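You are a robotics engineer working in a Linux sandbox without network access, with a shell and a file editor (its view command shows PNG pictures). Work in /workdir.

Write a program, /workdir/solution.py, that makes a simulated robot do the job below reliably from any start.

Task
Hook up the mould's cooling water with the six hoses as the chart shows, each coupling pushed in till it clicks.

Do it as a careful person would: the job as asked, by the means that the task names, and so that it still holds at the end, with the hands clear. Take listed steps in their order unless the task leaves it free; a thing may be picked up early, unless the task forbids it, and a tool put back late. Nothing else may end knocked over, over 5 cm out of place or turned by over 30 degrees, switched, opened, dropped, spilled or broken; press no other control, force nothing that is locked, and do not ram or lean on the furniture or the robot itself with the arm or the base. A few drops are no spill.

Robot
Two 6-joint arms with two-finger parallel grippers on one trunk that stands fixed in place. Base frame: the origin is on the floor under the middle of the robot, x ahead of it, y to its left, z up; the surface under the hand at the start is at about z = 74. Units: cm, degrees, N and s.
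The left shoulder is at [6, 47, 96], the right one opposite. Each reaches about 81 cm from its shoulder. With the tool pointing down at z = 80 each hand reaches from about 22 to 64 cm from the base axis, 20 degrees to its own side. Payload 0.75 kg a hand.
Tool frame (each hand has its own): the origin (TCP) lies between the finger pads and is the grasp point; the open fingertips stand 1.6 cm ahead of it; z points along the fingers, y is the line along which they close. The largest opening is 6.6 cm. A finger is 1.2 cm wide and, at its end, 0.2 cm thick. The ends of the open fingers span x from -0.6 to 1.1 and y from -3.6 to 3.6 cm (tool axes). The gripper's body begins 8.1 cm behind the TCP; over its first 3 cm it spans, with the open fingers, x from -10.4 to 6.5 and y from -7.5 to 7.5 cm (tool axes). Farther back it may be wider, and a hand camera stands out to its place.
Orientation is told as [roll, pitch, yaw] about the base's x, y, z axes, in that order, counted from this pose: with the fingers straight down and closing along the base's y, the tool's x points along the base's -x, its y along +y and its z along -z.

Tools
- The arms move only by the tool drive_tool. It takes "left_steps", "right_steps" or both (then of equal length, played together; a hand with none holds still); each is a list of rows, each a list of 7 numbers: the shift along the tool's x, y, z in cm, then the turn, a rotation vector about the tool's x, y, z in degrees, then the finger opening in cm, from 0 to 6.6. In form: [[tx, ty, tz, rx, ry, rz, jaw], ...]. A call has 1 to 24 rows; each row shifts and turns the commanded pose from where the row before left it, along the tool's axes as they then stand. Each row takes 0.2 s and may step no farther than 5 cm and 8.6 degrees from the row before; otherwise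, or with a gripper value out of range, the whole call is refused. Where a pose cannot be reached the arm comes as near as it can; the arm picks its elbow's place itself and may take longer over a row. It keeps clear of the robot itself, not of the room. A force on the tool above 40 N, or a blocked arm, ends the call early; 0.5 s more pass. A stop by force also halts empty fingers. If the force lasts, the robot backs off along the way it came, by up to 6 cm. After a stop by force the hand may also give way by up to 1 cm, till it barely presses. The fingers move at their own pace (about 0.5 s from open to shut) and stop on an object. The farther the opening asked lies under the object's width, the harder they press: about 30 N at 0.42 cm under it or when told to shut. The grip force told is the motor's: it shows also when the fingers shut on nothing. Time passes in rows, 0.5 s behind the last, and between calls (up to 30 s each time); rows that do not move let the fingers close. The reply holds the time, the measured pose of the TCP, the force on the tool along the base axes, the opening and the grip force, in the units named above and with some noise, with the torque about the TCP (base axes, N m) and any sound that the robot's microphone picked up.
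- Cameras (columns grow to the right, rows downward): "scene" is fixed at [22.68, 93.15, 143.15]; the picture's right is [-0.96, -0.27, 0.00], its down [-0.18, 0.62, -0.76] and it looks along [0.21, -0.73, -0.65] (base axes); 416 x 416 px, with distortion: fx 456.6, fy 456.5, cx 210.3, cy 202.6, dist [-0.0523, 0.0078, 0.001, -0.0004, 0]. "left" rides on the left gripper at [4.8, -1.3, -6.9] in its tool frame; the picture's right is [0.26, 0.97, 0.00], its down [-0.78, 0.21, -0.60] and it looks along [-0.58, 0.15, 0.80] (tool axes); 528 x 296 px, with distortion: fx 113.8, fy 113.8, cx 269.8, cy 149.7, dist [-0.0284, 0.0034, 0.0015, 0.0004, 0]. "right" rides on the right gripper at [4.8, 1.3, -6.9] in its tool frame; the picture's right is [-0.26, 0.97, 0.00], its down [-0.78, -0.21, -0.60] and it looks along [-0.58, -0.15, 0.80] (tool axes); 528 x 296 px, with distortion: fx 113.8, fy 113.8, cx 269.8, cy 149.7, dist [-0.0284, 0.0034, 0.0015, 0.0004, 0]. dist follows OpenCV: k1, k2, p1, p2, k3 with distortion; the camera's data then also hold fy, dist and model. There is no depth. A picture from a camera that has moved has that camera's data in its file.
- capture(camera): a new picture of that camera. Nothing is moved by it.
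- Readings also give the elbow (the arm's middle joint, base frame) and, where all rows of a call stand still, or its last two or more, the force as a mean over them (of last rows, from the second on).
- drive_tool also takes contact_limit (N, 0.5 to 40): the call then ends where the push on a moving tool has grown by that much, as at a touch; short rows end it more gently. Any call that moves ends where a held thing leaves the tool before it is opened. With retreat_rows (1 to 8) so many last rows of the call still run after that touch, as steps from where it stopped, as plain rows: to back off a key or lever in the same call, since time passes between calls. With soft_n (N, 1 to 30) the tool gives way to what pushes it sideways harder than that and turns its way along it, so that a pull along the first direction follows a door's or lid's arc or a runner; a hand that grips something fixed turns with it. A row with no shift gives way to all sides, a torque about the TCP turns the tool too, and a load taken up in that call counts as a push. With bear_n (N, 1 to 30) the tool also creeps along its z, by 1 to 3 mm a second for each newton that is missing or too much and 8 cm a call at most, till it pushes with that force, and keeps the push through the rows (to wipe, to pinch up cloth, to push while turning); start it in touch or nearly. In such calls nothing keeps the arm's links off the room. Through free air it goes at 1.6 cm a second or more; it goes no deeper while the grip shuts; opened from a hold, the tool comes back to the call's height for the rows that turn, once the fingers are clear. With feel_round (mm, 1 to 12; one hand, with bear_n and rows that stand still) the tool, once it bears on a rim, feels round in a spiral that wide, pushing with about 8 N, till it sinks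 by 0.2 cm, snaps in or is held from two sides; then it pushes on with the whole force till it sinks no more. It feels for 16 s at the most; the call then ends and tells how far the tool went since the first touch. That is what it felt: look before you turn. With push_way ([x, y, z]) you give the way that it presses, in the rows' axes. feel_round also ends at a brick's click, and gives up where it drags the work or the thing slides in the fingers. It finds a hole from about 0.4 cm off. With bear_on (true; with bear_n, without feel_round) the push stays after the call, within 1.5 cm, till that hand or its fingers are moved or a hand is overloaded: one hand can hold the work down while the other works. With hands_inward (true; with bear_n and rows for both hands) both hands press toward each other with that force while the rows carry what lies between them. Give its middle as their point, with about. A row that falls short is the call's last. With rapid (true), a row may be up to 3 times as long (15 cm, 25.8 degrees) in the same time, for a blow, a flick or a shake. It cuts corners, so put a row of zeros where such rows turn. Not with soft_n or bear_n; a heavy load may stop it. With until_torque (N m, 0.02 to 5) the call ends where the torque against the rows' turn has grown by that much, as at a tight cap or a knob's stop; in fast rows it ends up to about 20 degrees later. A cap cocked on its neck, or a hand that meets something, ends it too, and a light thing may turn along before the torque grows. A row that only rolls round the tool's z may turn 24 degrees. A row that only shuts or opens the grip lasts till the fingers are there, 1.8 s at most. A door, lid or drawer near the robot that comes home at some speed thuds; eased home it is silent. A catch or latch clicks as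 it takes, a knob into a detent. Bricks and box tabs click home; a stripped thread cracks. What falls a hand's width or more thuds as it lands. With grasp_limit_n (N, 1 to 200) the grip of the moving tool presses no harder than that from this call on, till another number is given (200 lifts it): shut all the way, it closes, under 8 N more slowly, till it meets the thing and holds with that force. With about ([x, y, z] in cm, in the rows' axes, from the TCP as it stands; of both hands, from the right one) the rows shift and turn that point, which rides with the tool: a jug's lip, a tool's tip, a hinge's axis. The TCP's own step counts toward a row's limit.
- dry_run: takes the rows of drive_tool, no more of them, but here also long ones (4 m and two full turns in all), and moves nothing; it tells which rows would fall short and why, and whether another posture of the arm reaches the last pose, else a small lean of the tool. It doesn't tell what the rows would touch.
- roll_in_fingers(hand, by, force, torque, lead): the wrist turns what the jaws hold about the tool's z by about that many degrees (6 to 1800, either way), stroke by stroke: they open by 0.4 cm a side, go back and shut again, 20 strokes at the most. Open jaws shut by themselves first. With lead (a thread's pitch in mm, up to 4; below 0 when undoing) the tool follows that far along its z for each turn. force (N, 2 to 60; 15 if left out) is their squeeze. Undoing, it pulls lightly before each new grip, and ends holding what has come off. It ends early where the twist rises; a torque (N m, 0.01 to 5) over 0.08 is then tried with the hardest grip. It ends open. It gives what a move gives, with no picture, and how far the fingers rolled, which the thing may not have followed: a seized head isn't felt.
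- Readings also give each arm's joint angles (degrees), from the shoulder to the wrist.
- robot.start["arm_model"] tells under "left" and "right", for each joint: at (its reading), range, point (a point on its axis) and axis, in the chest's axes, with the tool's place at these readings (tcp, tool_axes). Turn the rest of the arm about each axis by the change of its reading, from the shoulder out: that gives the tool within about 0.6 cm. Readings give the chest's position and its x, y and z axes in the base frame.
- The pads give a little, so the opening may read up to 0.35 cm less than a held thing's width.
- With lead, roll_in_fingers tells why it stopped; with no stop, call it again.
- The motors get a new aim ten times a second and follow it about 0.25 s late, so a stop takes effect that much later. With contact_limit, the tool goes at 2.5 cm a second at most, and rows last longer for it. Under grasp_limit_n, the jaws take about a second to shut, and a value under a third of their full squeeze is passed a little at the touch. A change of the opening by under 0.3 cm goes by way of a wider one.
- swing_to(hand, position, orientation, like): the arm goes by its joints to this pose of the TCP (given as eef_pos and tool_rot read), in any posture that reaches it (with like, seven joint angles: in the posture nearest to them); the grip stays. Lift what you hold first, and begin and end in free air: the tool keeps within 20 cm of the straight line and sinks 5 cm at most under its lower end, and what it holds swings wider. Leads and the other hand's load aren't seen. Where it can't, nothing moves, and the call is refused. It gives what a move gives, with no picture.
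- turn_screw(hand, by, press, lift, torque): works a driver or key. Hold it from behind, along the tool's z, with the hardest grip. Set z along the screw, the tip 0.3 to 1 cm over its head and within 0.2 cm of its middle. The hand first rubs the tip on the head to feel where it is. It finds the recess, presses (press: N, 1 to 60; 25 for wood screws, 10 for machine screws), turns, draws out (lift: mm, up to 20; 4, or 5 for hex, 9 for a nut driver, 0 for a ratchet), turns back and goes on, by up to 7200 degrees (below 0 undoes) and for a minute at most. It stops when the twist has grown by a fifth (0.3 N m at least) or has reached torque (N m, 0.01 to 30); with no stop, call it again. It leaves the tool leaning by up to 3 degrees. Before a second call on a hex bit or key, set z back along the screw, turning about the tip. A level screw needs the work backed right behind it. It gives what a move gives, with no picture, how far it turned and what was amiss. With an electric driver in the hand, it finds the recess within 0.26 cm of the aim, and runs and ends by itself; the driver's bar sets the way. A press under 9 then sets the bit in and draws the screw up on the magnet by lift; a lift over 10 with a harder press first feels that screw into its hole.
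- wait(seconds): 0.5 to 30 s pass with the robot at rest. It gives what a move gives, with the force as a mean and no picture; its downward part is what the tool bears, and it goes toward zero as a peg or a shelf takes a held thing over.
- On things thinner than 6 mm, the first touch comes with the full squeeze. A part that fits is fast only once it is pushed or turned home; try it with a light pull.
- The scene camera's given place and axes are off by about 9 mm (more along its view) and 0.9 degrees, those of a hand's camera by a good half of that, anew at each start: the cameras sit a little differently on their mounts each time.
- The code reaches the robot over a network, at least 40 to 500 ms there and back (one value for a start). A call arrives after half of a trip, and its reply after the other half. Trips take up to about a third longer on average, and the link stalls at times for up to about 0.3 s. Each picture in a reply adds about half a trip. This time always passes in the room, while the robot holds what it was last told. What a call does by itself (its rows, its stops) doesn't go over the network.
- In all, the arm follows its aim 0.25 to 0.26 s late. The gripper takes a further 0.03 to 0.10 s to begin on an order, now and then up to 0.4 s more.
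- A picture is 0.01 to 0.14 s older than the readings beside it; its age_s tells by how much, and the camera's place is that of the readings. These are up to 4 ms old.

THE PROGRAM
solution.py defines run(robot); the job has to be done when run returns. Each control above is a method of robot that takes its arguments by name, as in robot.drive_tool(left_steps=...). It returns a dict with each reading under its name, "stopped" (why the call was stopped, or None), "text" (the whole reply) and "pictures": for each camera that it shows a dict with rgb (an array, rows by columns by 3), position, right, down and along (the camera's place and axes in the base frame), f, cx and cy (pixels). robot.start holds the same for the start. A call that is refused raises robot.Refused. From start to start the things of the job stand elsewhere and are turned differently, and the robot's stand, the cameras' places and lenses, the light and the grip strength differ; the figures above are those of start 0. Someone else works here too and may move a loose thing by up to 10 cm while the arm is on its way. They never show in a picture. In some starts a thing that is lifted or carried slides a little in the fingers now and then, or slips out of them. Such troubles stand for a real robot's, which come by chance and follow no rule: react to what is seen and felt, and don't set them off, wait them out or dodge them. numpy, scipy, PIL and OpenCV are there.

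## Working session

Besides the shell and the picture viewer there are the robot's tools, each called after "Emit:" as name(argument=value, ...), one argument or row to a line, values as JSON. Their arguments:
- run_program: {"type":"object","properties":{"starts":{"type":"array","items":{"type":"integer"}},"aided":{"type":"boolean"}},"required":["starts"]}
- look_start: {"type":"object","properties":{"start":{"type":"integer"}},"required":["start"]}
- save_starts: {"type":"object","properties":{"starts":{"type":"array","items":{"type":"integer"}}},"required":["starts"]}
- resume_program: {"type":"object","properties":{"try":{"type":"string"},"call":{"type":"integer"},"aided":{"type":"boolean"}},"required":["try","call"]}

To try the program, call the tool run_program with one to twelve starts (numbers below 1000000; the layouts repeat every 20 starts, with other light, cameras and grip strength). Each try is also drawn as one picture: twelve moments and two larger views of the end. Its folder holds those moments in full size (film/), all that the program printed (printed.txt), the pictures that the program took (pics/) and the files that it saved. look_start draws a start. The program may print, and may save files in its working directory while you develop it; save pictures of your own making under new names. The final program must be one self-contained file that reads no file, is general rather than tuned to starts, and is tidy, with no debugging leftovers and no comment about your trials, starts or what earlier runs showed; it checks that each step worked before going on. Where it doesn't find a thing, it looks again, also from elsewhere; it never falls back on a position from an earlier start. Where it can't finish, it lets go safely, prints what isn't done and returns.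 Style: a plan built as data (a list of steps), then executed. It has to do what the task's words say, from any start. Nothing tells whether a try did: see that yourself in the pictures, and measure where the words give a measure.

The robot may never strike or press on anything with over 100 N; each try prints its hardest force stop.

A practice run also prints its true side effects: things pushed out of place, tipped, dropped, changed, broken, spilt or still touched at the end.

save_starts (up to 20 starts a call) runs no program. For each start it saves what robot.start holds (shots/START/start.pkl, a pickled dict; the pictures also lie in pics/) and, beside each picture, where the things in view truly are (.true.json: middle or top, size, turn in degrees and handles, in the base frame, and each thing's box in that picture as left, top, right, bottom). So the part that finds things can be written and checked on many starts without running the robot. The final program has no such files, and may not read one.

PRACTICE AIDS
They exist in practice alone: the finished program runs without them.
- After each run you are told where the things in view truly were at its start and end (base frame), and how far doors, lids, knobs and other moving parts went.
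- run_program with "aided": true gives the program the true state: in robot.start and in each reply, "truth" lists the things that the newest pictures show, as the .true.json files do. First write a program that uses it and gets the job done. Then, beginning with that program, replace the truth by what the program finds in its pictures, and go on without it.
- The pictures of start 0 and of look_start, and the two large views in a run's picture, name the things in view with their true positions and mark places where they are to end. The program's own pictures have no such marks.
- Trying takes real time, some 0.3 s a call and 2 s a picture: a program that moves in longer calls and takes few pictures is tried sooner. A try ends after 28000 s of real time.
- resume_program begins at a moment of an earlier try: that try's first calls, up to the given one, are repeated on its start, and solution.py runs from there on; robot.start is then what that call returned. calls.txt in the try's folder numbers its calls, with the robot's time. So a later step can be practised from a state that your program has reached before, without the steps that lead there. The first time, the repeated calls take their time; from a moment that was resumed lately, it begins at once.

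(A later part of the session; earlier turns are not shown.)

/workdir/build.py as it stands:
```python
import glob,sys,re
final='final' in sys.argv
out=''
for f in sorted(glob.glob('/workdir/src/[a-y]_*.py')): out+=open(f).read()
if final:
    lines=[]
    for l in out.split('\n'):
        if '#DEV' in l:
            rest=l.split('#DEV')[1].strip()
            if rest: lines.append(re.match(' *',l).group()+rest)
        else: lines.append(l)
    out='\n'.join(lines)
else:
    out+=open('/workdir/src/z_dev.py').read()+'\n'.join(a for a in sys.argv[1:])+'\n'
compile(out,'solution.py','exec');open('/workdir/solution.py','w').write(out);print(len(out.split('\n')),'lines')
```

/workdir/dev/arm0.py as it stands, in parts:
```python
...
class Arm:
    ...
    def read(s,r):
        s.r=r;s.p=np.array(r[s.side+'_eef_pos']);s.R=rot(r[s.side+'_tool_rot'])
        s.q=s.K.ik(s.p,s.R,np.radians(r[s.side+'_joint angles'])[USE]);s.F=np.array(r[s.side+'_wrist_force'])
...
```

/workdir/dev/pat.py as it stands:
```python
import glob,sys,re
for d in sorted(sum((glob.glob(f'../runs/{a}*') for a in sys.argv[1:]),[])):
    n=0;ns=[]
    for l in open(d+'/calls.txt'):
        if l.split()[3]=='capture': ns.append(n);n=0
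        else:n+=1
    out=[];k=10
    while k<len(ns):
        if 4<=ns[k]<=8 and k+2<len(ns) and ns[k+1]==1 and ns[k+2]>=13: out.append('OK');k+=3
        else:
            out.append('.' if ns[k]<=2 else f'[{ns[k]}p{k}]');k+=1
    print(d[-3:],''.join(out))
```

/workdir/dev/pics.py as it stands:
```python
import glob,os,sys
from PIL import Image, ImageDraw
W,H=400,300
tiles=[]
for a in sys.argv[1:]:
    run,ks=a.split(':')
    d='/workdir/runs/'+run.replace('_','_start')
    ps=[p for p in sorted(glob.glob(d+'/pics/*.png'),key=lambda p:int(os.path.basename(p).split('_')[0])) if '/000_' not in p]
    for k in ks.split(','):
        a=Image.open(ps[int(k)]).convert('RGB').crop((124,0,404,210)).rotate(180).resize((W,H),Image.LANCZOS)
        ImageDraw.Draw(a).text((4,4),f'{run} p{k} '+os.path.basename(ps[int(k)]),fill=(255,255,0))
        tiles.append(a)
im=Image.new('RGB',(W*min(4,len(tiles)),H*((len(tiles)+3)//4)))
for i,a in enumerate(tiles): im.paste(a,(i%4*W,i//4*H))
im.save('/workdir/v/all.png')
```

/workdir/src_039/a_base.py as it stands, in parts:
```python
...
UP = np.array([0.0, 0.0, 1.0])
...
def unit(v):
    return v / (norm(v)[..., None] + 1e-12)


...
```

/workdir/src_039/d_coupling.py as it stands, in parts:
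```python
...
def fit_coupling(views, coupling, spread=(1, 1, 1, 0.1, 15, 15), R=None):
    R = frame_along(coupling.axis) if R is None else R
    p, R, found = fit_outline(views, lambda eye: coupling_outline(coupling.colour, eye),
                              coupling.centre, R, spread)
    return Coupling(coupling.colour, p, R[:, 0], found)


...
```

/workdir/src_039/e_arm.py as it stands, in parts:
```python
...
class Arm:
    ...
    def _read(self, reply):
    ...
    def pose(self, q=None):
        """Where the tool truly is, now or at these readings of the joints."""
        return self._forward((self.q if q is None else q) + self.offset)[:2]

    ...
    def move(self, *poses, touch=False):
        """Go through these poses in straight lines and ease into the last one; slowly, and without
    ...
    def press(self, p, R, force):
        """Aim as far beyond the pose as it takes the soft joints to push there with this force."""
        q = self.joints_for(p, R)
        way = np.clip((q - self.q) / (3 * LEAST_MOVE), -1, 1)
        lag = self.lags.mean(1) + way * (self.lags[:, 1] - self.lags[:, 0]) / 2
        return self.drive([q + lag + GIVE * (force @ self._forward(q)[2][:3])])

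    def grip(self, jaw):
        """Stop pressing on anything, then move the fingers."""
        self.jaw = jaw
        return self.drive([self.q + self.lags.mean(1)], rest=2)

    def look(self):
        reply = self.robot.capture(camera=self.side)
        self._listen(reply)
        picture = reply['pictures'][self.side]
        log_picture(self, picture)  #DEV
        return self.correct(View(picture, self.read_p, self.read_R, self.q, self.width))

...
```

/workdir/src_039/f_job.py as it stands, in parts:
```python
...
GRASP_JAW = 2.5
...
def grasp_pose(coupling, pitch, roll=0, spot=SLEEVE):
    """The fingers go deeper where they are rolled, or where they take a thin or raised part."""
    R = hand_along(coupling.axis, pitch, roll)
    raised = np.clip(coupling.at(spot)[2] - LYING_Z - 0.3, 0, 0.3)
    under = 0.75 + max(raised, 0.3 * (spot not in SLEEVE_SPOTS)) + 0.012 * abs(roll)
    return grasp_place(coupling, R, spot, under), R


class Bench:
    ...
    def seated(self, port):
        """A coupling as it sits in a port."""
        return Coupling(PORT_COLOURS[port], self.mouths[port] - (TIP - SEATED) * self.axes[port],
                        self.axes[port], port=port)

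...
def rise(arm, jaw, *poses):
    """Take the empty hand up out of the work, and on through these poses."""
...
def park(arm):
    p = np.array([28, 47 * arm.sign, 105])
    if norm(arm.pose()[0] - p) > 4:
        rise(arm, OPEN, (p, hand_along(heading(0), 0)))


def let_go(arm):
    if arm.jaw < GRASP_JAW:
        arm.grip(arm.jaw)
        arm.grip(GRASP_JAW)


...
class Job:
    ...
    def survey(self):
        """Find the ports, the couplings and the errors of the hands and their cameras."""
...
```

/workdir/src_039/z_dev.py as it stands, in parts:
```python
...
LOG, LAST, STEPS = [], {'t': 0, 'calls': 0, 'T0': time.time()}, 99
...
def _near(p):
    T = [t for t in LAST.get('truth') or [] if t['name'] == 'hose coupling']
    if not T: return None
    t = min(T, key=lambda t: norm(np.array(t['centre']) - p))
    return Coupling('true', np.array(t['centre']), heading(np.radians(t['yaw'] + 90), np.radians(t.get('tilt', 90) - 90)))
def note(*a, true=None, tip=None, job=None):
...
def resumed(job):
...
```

View /workdir/v/all.png

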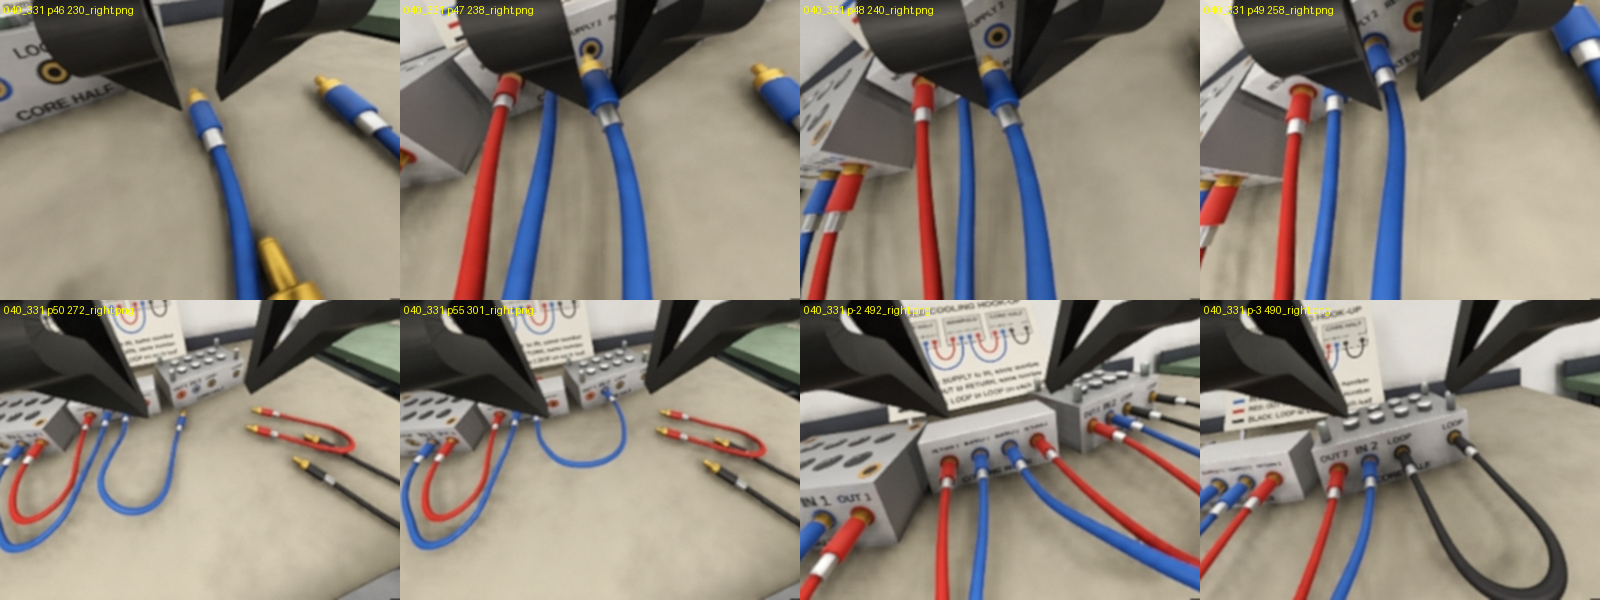

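```bash
cd /workdir; cat > solution.py <<'E'
def run(robot):
    print('heard at the resumed call:', robot.start.get('heard'), '| stopped:', robot.start.get('stopped'))
    reply = robot.capture(camera='right')
    print([t for t in reply['truth'] if t['name'] == 'hose coupling' and abs(t['centre'][1] + 7.2) < 1])
E
```

```text
(no output)
```

Emit:
resume_program(
  try="040_start331",
  call=228,
  aided=true,
)

```text
start 331: the program ran to its end; ended at 468 s after 1 calls; force stops 2, the hardest at 46 N; side effects: cw blue hose2 a is still touched; picture: runs/041_start331/film.png
truly, at the start (base frame, cm): black hose middle [50.8, 39.5, 74.6]; hose coupling middle [60.3, 39.8, 74.9], turned -110.0 degrees; hose coupling middle [57.8, 33.0, 74.9], turned -110.0 degrees; red hose middle [34.3, 26.6, 74.6]; hose coupling middle [44.1, 29.6, 74.9], turned -94.0 degrees; hose coupling middle [43.7, 22.4, 74.9], turned -94.0 degrees; blue hose middle [32.6, 5.5, 74.6]; hose coupling middle [44.9, 3.0, 74.9], turned -118.0 degrees; hose coupling middle [41.5, -3.3, 74.9], turned -118.0 degrees; blue hose middle [39.8, -6.9, 75.6]; hose coupling middle [51.1, -2.6, 74.9], turned -86.0 degrees; hose coupling middle [51.9, -9.9, 75.0], turned -84.0 degrees; red hose middle [38.5, -22.4, 74.6]; hose coupling middle [48.8, -23.0, 74.9], turned -113.0 degrees; hose coupling middle [45.9, -29.6, 74.9], turned -113.0 degrees; black hose middle [29.0, -44.8, 74.6]
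truly, at the end (base frame, cm): black hose middle [50.8, 39.5, 74.6]; hose coupling middle [60.3, 39.8, 74.9], turned -110.0 degrees; hose coupling middle [57.8, 33.0, 74.9], turned -110.0 degrees; red hose middle [44.6, 4.8, 77.6]; hose coupling middle [51.3, 9.8, 78.2], turned -100.0 degrees; hose coupling middle [56.4, 1.3, 78.2], turned -90.0 degrees; blue hose middle [43.0, 5.0, 77.2]; hose coupling middle [52.1, 13.8, 78.2], turned -98.0 degrees; hose coupling middle [56.4, -2.8, 78.2], turned -92.0 degrees; blue hose middle [43.3, -9.9, 76.7]; hose coupling middle [56.3, -7.0, 78.0], turned -90.0 degrees; hose coupling middle [52.7, -18.9, 75.0], turned -115.0 degrees; red hose middle [40.4, -43.5, 75.2]; hose coupling middle [44.4, -34.3, 75.0], turned -44.0 degrees; hose coupling middle [49.0, -38.0, 74.9], turned -37.0 degrees; black hose middle [28.9, -44.9, 74.6]
heard at the resumed call: snap | stopped: None
[{'name': 'hose coupling', 'centre': [56.3, -7.0, 78.0], 'size': [1.8, 1.8, 6.0], 'yaw': -90.0, 'tilt': 95, 'foot_top_z': [76.7, 79.4]}]
```

```bash
cd /workdir; python3 build.py TRIES=5 STEPS=1; cat >> solution.py <<'E'
def run(robot):
    job = Job(robot)
    job.survey()
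    note('surveyed', job=job)
    print('surveyed')
E
```

```text
1918 lines
```

Emit:
run_program(
  starts=[331],
  aided=true,
)

```text
start 331: the program ran to its end; ended at 44 s after 22 calls; force stops 0; side effects: none; picture: runs/042_start331/film.png
truly, at the start (base frame, cm): black hose middle [50.8, 39.5, 74.6]; hose coupling middle [60.3, 39.8, 74.9], turned -110.0 degrees; hose coupling middle [57.8, 33.0, 74.9], turned -110.0 degrees; red hose middle [34.3, 26.6, 74.6]; hose coupling middle [44.1, 29.6, 74.9], turned -94.0 degrees; hose coupling middle [43.7, 22.4, 74.9], turned -94.0 degrees; blue hose middle [32.6, 5.5, 74.6]; hose coupling middle [44.9, 3.0, 74.9], turned -118.0 degrees; hose coupling middle [41.5, -3.3, 74.9], turned -118.0 degrees; blue hose middle [39.8, -6.9, 75.6]; hose coupling middle [51.1, -2.6, 74.9], turned -86.0 degrees; hose coupling middle [51.9, -9.9, 75.0], turned -84.0 degrees; red hose middle [38.5, -22.4, 74.6]; hose coupling middle [48.8, -23.0, 74.9], turned -113.0 degrees; hose coupling middle [45.9, -29.6, 74.9], turned -113.0 degrees; black hose middle [29.0, -44.8, 74.6]
truly, at the end (base frame, cm): black hose middle [50.8, 39.5, 74.6]; hose coupling middle [60.3, 39.8, 74.9], turned -110.0 degrees; hose coupling middle [57.8, 33.0, 74.9], turned -110.0 degrees; red hose middle [34.3, 26.6, 74.6]; hose coupling middle [44.1, 29.6, 74.9], turned -94.0 degrees; hose coupling middle [43.7, 22.4, 74.9], turned -94.0 degrees; blue hose middle [32.6, 5.5, 74.6]; blue hose middle [39.8, -6.9, 75.6]; hose coupling middle [51.1, -2.6, 74.9], turned -86.0 degrees; hose coupling middle [51.9, -9.9, 75.0], turned -84.0 degrees; red hose middle [38.5, -22.4, 74.6]; hose coupling middle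 [48.8, -23.0, 74.9], turned -113.0 degrees; hose coupling middle [45.9, -29.6, 74.9], turned -113.0 degrees; hose coupling middle [38.4, -43.0, 74.9], turned -57.0 degrees; mould core half middle [66.2, -27.3, 79.4], turned -77.0 degrees
surveyed
```

```bash
cd /workdir; echo 042_start331 > resume.txt; python3 build.py TRIES=5 STEPS=1; cat >> solution.py <<'E'
def run(robot):
    job = Job(robot)
    resumed(job)
    for a in job.arms:
        a._read(robot.start); a.aim = a.q + a.lags.mean(1); a.lag_doubt = a.lag_doubt + 0.4
    b, arm = job.bench, job.arms[1]
    b.plugged = set(range(12)) - {6}
    c = b.seated(6)
    def tell(tag):
        print(tag, 'true centre', _near(c.centre).centre, 'force', arm.force, 'width', arm.width, 'heard', LOG[-1][5].get('heard') if LOG[-1][0] == 'move' else '', 'tool', arm.pose()[0])
    p, R = grasp_pose(c, 20)
    away = unit(UP - R[:, 2])
    rise(arm, GRASP_JAW, (p + 12 * away, R), (p + 7 * away, R))
    arm.move((p + 4.5 * away, R), (p + 3 * away, R))
    seen = fit_coupling([arm.look()], c, (0.5, 0.5, 0.3, 0.1, 3, 3)); print(seen)
    p, R = grasp_pose(seen, 20)
    arm.move((p + 1.9 * away, R)); arm.move((p, R), touch=True)
    tell('open')
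    arm.grip(0); tell('gripped')
    p, R = arm.pose()
    for pull, force in ((0.3, 3), (0.6, 6), (1.0, 9), (1.2, 12)):
        arm.press(p - pull * c.axis, R, -force * c.axis); tell(f'pull {force}')
    let_go(arm); tell('released')
    park(arm)
E
```

```text
1918 lines
```

Emit:
resume_program(
  try="040_start331",
  call=448,
  aided=true,
)

```text
start 331: the program ran to its end; ended at 888 s after 14 calls; force stops 0; side effects: none; picture: runs/043_start331/film.png
truly, at the start (base frame, cm): black hose middle [50.8, 39.5, 74.6]; hose coupling middle [60.3, 39.8, 74.9], turned -110.0 degrees; hose coupling middle [57.8, 33.0, 74.9], turned -110.0 degrees; red hose middle [34.3, 26.6, 74.6]; hose coupling middle [44.1, 29.6, 74.9], turned -94.0 degrees; hose coupling middle [43.7, 22.4, 74.9], turned -94.0 degrees; blue hose middle [32.6, 5.5, 74.6]; hose coupling middle [44.9, 3.0, 74.9], turned -118.0 degrees; hose coupling middle [41.5, -3.3, 74.9], turned -118.0 degrees; blue hose middle [39.8, -6.9, 75.6]; hose coupling middle [51.1, -2.6, 74.9], turned -86.0 degrees; hose coupling middle [51.9, -9.9, 75.0], turned -84.0 degrees; red hose middle [38.5, -22.4, 74.6]; hose coupling middle [48.8, -23.0, 74.9], turned -113.0 degrees; hose coupling middle [45.9, -29.6, 74.9], turned -113.0 degrees; black hose middle [29.0, -44.8, 74.6]
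truly, at the end (base frame, cm): black hose middle [45.2, 24.2, 77.7]; hose coupling middle [54.7, 26.5, 78.2], turned -101.0 degrees; hose coupling middle [53.1, 18.5, 78.2], turned -102.0 degrees; red hose middle [44.6, 4.8, 77.6]; hose coupling middle [51.3, 9.8, 78.2], turned -99.0 degrees; hose coupling middle [56.4, 1.3, 78.2], turned -90.0 degrees; blue hose middle [43.0, 5.0, 77.2]; hose coupling middle [52.1, 13.8, 78.2], turned -98.0 degrees; hose coupling middle [56.4, -2.8, 78.2], turned -92.0 degrees; blue hose middle [45.6, -17.0, 79.1]; hose coupling middle [56.2, -7.3, 78.2], turned -86.0 degrees; hose coupling middle [57.3, -24.8, 78.2], turned -81.0 degrees; red hose middle [46.9, -16.7, 77.6]; hose coupling middle [56.4, -11.4, 78.2], turned -88.0 degrees; hose coupling middle [56.4, -20.7, 78.2], turned -79.0 degrees; black hose middle [50.6, -35.3, 77.6]
u(56.14 -7.36 78.19 y3 r0 f0.76)
open true centre [56.2 -7.2 78.1] force [-13.2 -11.3   1.7] width 2.52 heard  tool [55.38 -7.6  78.86]
gripped true centre [56.2 -7.3 78.1] force [11.9 13.   1.8] width 1.63 heard None tool [55.37 -7.44 78.81]
pull 3 true centre [56.2 -7.3 78.1] force [17.8 14.6 -4.2] width 1.63 heard None tool [55.34 -7.43 78.84]
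pull 6 true centre [56.2 -7.3 78.2] force [25.4 17.7 -5.2] width 1.65 heard None tool [55.3  -7.43 78.91]
pull 9 true centre [56.2 -7.3 78.2] force [26.4 17.8 -6.7] width 1.67 heard None tool [54.88 -7.46 79.03]
pull 12 true centre [56.2 -7.3 78.2] force [26.8 16.3 -4.4] width 1.67 heard None tool [54.44 -7.51 79.01]
released true centre [56.2 -7.3 78.2] force [ 5.9  6.3 -1.4] width 2.46 heard None tool [54.41 -7.73 78.86]
```

```bash
cd /workdir; python3 build.py final; cmp solution.py final_039.py.txt && cmp solution.py runs/040_start339/solution.py && echo restored
cd runs; cat > ../dev/core.py <<'E'
import glob,os,sys
from PIL import Image, ImageDraw
ds=sorted(sum((glob.glob(f'/workdir/runs/{a}_start*') for a in sys.argv[1:]),[]))
W,H=280,168
im=Image.new('RGB',(W*5,H*((len(ds)+4)//5)))
for i,d in enumerate(ds):
    ps=sorted(glob.glob(d+'/pics/*.png'),key=lambda p:int(os.path.basename(p).split('_')[0]))
    a=Image.open(ps[-3]).convert('RGB').crop((190,55,340,145)).rotate(180).resize((W,H),Image.LANCZOS)
    ImageDraw.Draw(a).text((4,4),d[-3:],fill=(255,255,0))
    im.paste(a,(i%5*W,i//5*H))
im.save('/workdir/v/core_end2.png')
E
python3 ../dev/core.py 039 040; cd ../dev; python3 pics.py 039_321:26,57,59,60 039_320:66 040_330:31,32 040_339:73
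```

```text
1824 lines
restored
```

View /workdir/v/core_end2.png

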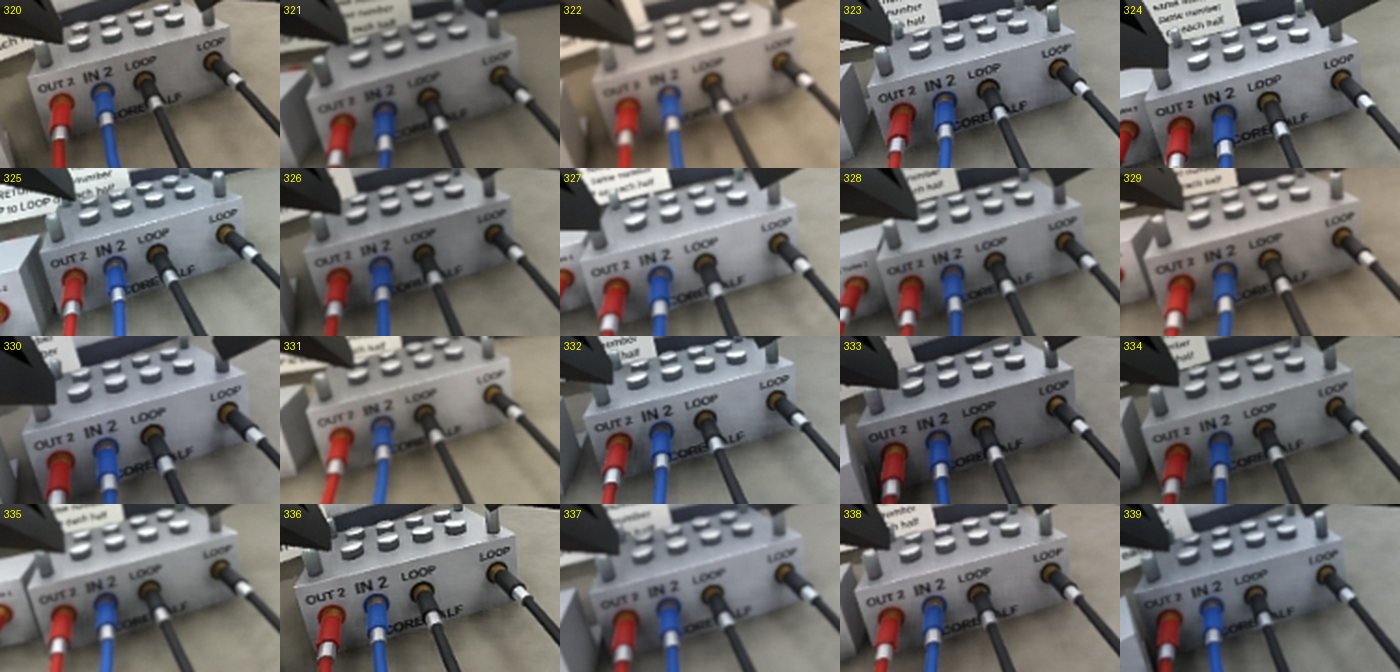

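View /workdir/v/all.png

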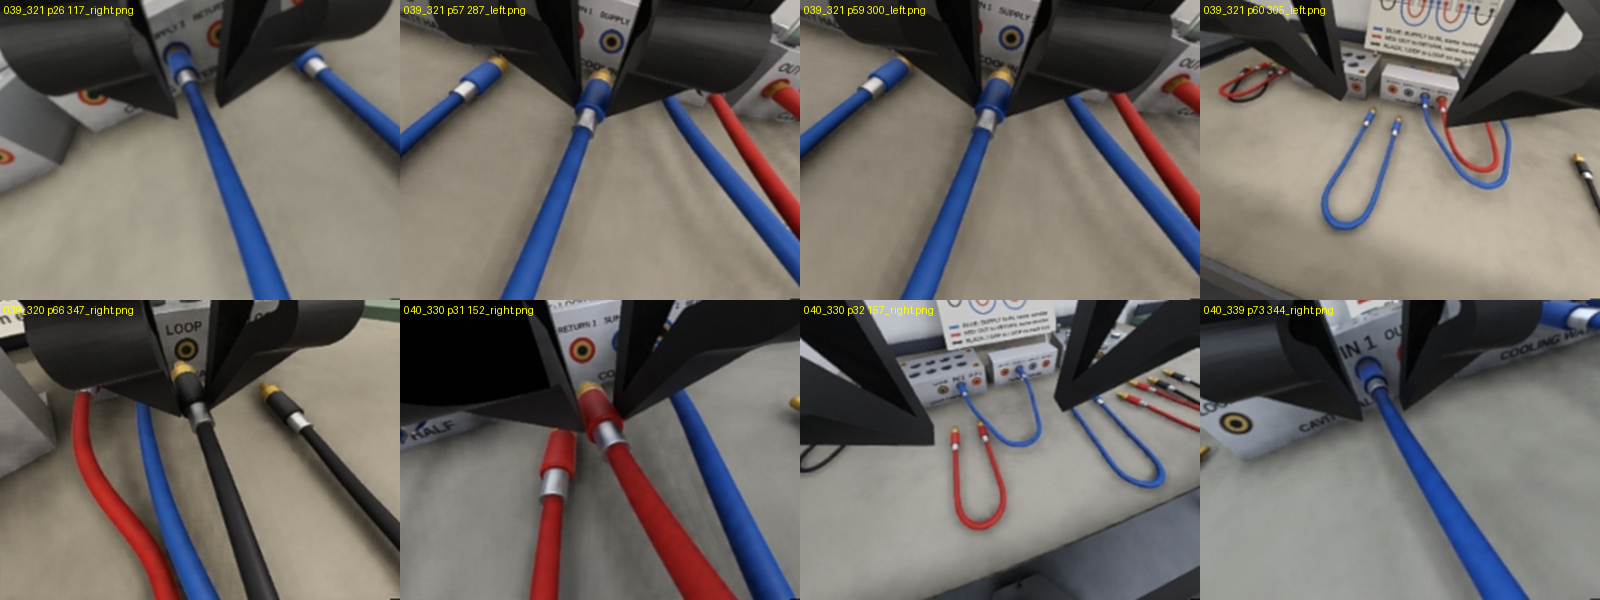

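Emit:
run_program(
  starts=[340,341],
)

```text
start 340: the program ran to its end; ended at 784 s after 472 calls; force stops 0; side effects: none; picture: runs/044_start340/film.png
truly, at the start (base frame, cm): black hose middle [46.5, 57.3, 74.6]; hose coupling middle [56.1, 57.3, 74.9], turned -112.0 degrees; hose coupling middle [53.4, 50.6, 74.9], turned -112.0 degrees; red hose middle [34.2, 38.8, 74.6]; hose coupling middle [44.5, 39.0, 74.9], turned -109.0 degrees; hose coupling middle [42.2, 32.2, 74.9], turned -109.0 degrees; blue hose middle [33.0, 19.2, 74.6]; hose coupling middle [45.4, 17.9, 74.9], turned -113.0 degrees; hose coupling middle [42.7, 11.3, 74.9], turned -113.0 degrees; blue hose middle [26.4, 3.1, 74.6]; hose coupling middle [38.8, 4.1, 74.9], turned -103.0 degrees; hose coupling middle [37.3, -3.0, 74.9], turned -102.0 degrees; red hose middle [29.7, -9.9, 74.6]; hose coupling middle [39.9, -8.3, 74.9], turned -102.0 degrees; hose coupling middle [38.4, -15.4, 74.9], turned -102.0 degrees; black hose middle [33.9, -29.3, 74.6]
truly, at the end (base frame, cm): black hose middle [47.1, 37.4, 77.7]; hose coupling middle [56.5, 40.2, 78.2], turned -98.0 degrees; hose coupling middle [55.3, 32.1, 78.2], turned -99.0 degrees; red hose middle [43.2, 21.2, 77.5]; hose coupling middle [54.0, 23.4, 78.2], turned -98.0 degrees; hose coupling middle [51.4, 16.3, 78.2], turned -90.0 degrees; blue hose middle [41.6, 21.2, 77.0]; hose coupling middle [54.5, 27.5, 78.2], turned -96.0 degrees; hose coupling middle [51.4, 12.2, 78.2], turned -93.0 degrees; blue hose middle [40.7, 0.8, 76.7]; hose coupling middle [51.3, 7.8, 78.1], turned -88.0 degrees; hose coupling middle [52.8, -7.9, 78.1], turned -116.0 degrees; red hose middle [43.8,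 0.3, 77.0]; hose coupling middle [51.4, 3.8, 78.2], turned -92.0 degrees; hose coupling middle [54.6, -4.3, 78.1], turned -112.0 degrees; black hose middle [41.0, -11.6, 77.7]
All six hoses are connected.

start 341: the program ran to its end; ended at 1022 s after 560 calls; force stops 0; side effects: none; picture: runs/044_start341/film.png
truly, at the start (base frame, cm): black hose middle [44.6, 43.2, 74.6]; hose coupling middle [50.5, 50.7, 74.9], turned -60.0 degrees; hose coupling middle [54.1, 44.5, 74.9], turned -60.0 degrees; red hose middle [31.5, 18.7, 74.6]; hose coupling middle [40.1, 24.4, 74.9], turned -77.0 degrees; hose coupling middle [41.7, 17.3, 74.9], turned -77.0 degrees; blue hose middle [33.2, 2.7, 74.6]; hose coupling middle [42.6, 11.0, 74.9], turned -65.0 degrees; hose coupling middle [45.6, 4.5, 74.9], turned -65.0 degrees; blue hose middle [31.6, -2.0, 75.3]; hose coupling middle [42.8, -0.1, 75.0], turned 112.0 degrees; hose coupling middle [43.2, -3.0, 75.1], turned 72.0 degrees; red hose middle [38.7, -18.3, 74.6]; hose coupling middle [49.1, -18.7, 74.9], turned -114.0 degrees; hose coupling middle [46.0, -25.7, 74.9], turned -115.0 degrees; black hose middle [35.8, -37.7, 74.6]
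truly, at the end (base frame, cm): black hose middle [40.5, 28.4, 77.7]; hose coupling middle [49.5, 32.3, 78.2], turned -91.0 degrees; hose coupling middle [49.2, 24.1, 78.2], turned -92.0 degrees; red hose middle [40.7, 10.2, 77.5]; hose coupling middle [49.1, 15.3, 78.2], turned -90.0 degrees; hose coupling middle [51.4, 6.3, 78.2], turned -90.0 degrees; blue hose middle [38.9, 10.2, 77.0]; hose coupling middle [49.1, 19.4, 78.2], turned -88.0 degrees; hose coupling middle [51.4, 2.2, 78.2], turned -93.0 degrees; blue hose middle [41.3, -12.3, 77.6]; hose coupling middle [53.7, -19.2, 78.2], turned 102.0 degrees; hose coupling middle [51.3, -2.3, 78.1], turned 94.0 degrees; red hose middle [42.5, -12.0, 77.6]; hose coupling middle [51.4, -6.4, 78.2], turned -88.0 degrees; hose coupling middle [52.6, -15.2, 78.2], turned -77.0 degrees; black hose middle [47.5, -30.2, 77.7]
All six hoses are connected.
```

```bash
cd /workdir/dev; python3 pat.py 044; python3 core.py 044; python3 -c "
from PIL import Image
Image.open('/workdir/v/core_end2.png').crop((0,0,560,168)).save('/workdir/v/core_end3.png')"; cmp ../solution.py ../final_039.py.txt && echo final in place
```

```text
340 ...[7p13]...OK..OK...OK..OK...[7p39]....[5p44].[12p46][13p47]..OK[15p53]..OK[12p59]..OK[14p65]..OK[13p71]..OK..OK..OK..
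341 ...[7p13]...[8p17]...OK...OK...OK..OK...[7p44]...[8p48]..[5p51].[11p53].[16p55]......OK[14p65]..OK...OK[15p77]....OK......OK...OK...[7p103]..OK..OK..
final in place
```

View /workdir/v/core_end3.png

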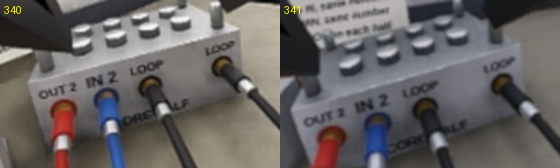

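```bash
cd /workdir && cmp solution.py final_039.py.txt && echo identical && python3 -c "import ast;ast.parse(open('solution.py').read());print('parses')" && wc -l solution.py && grep -nE "open\(|np\.load|pickle|imread|imwrite|truth" solution.py || echo "no file access / truth use found"
```

```text
identical
parses
1823 solution.py
no file access / truth use found
```

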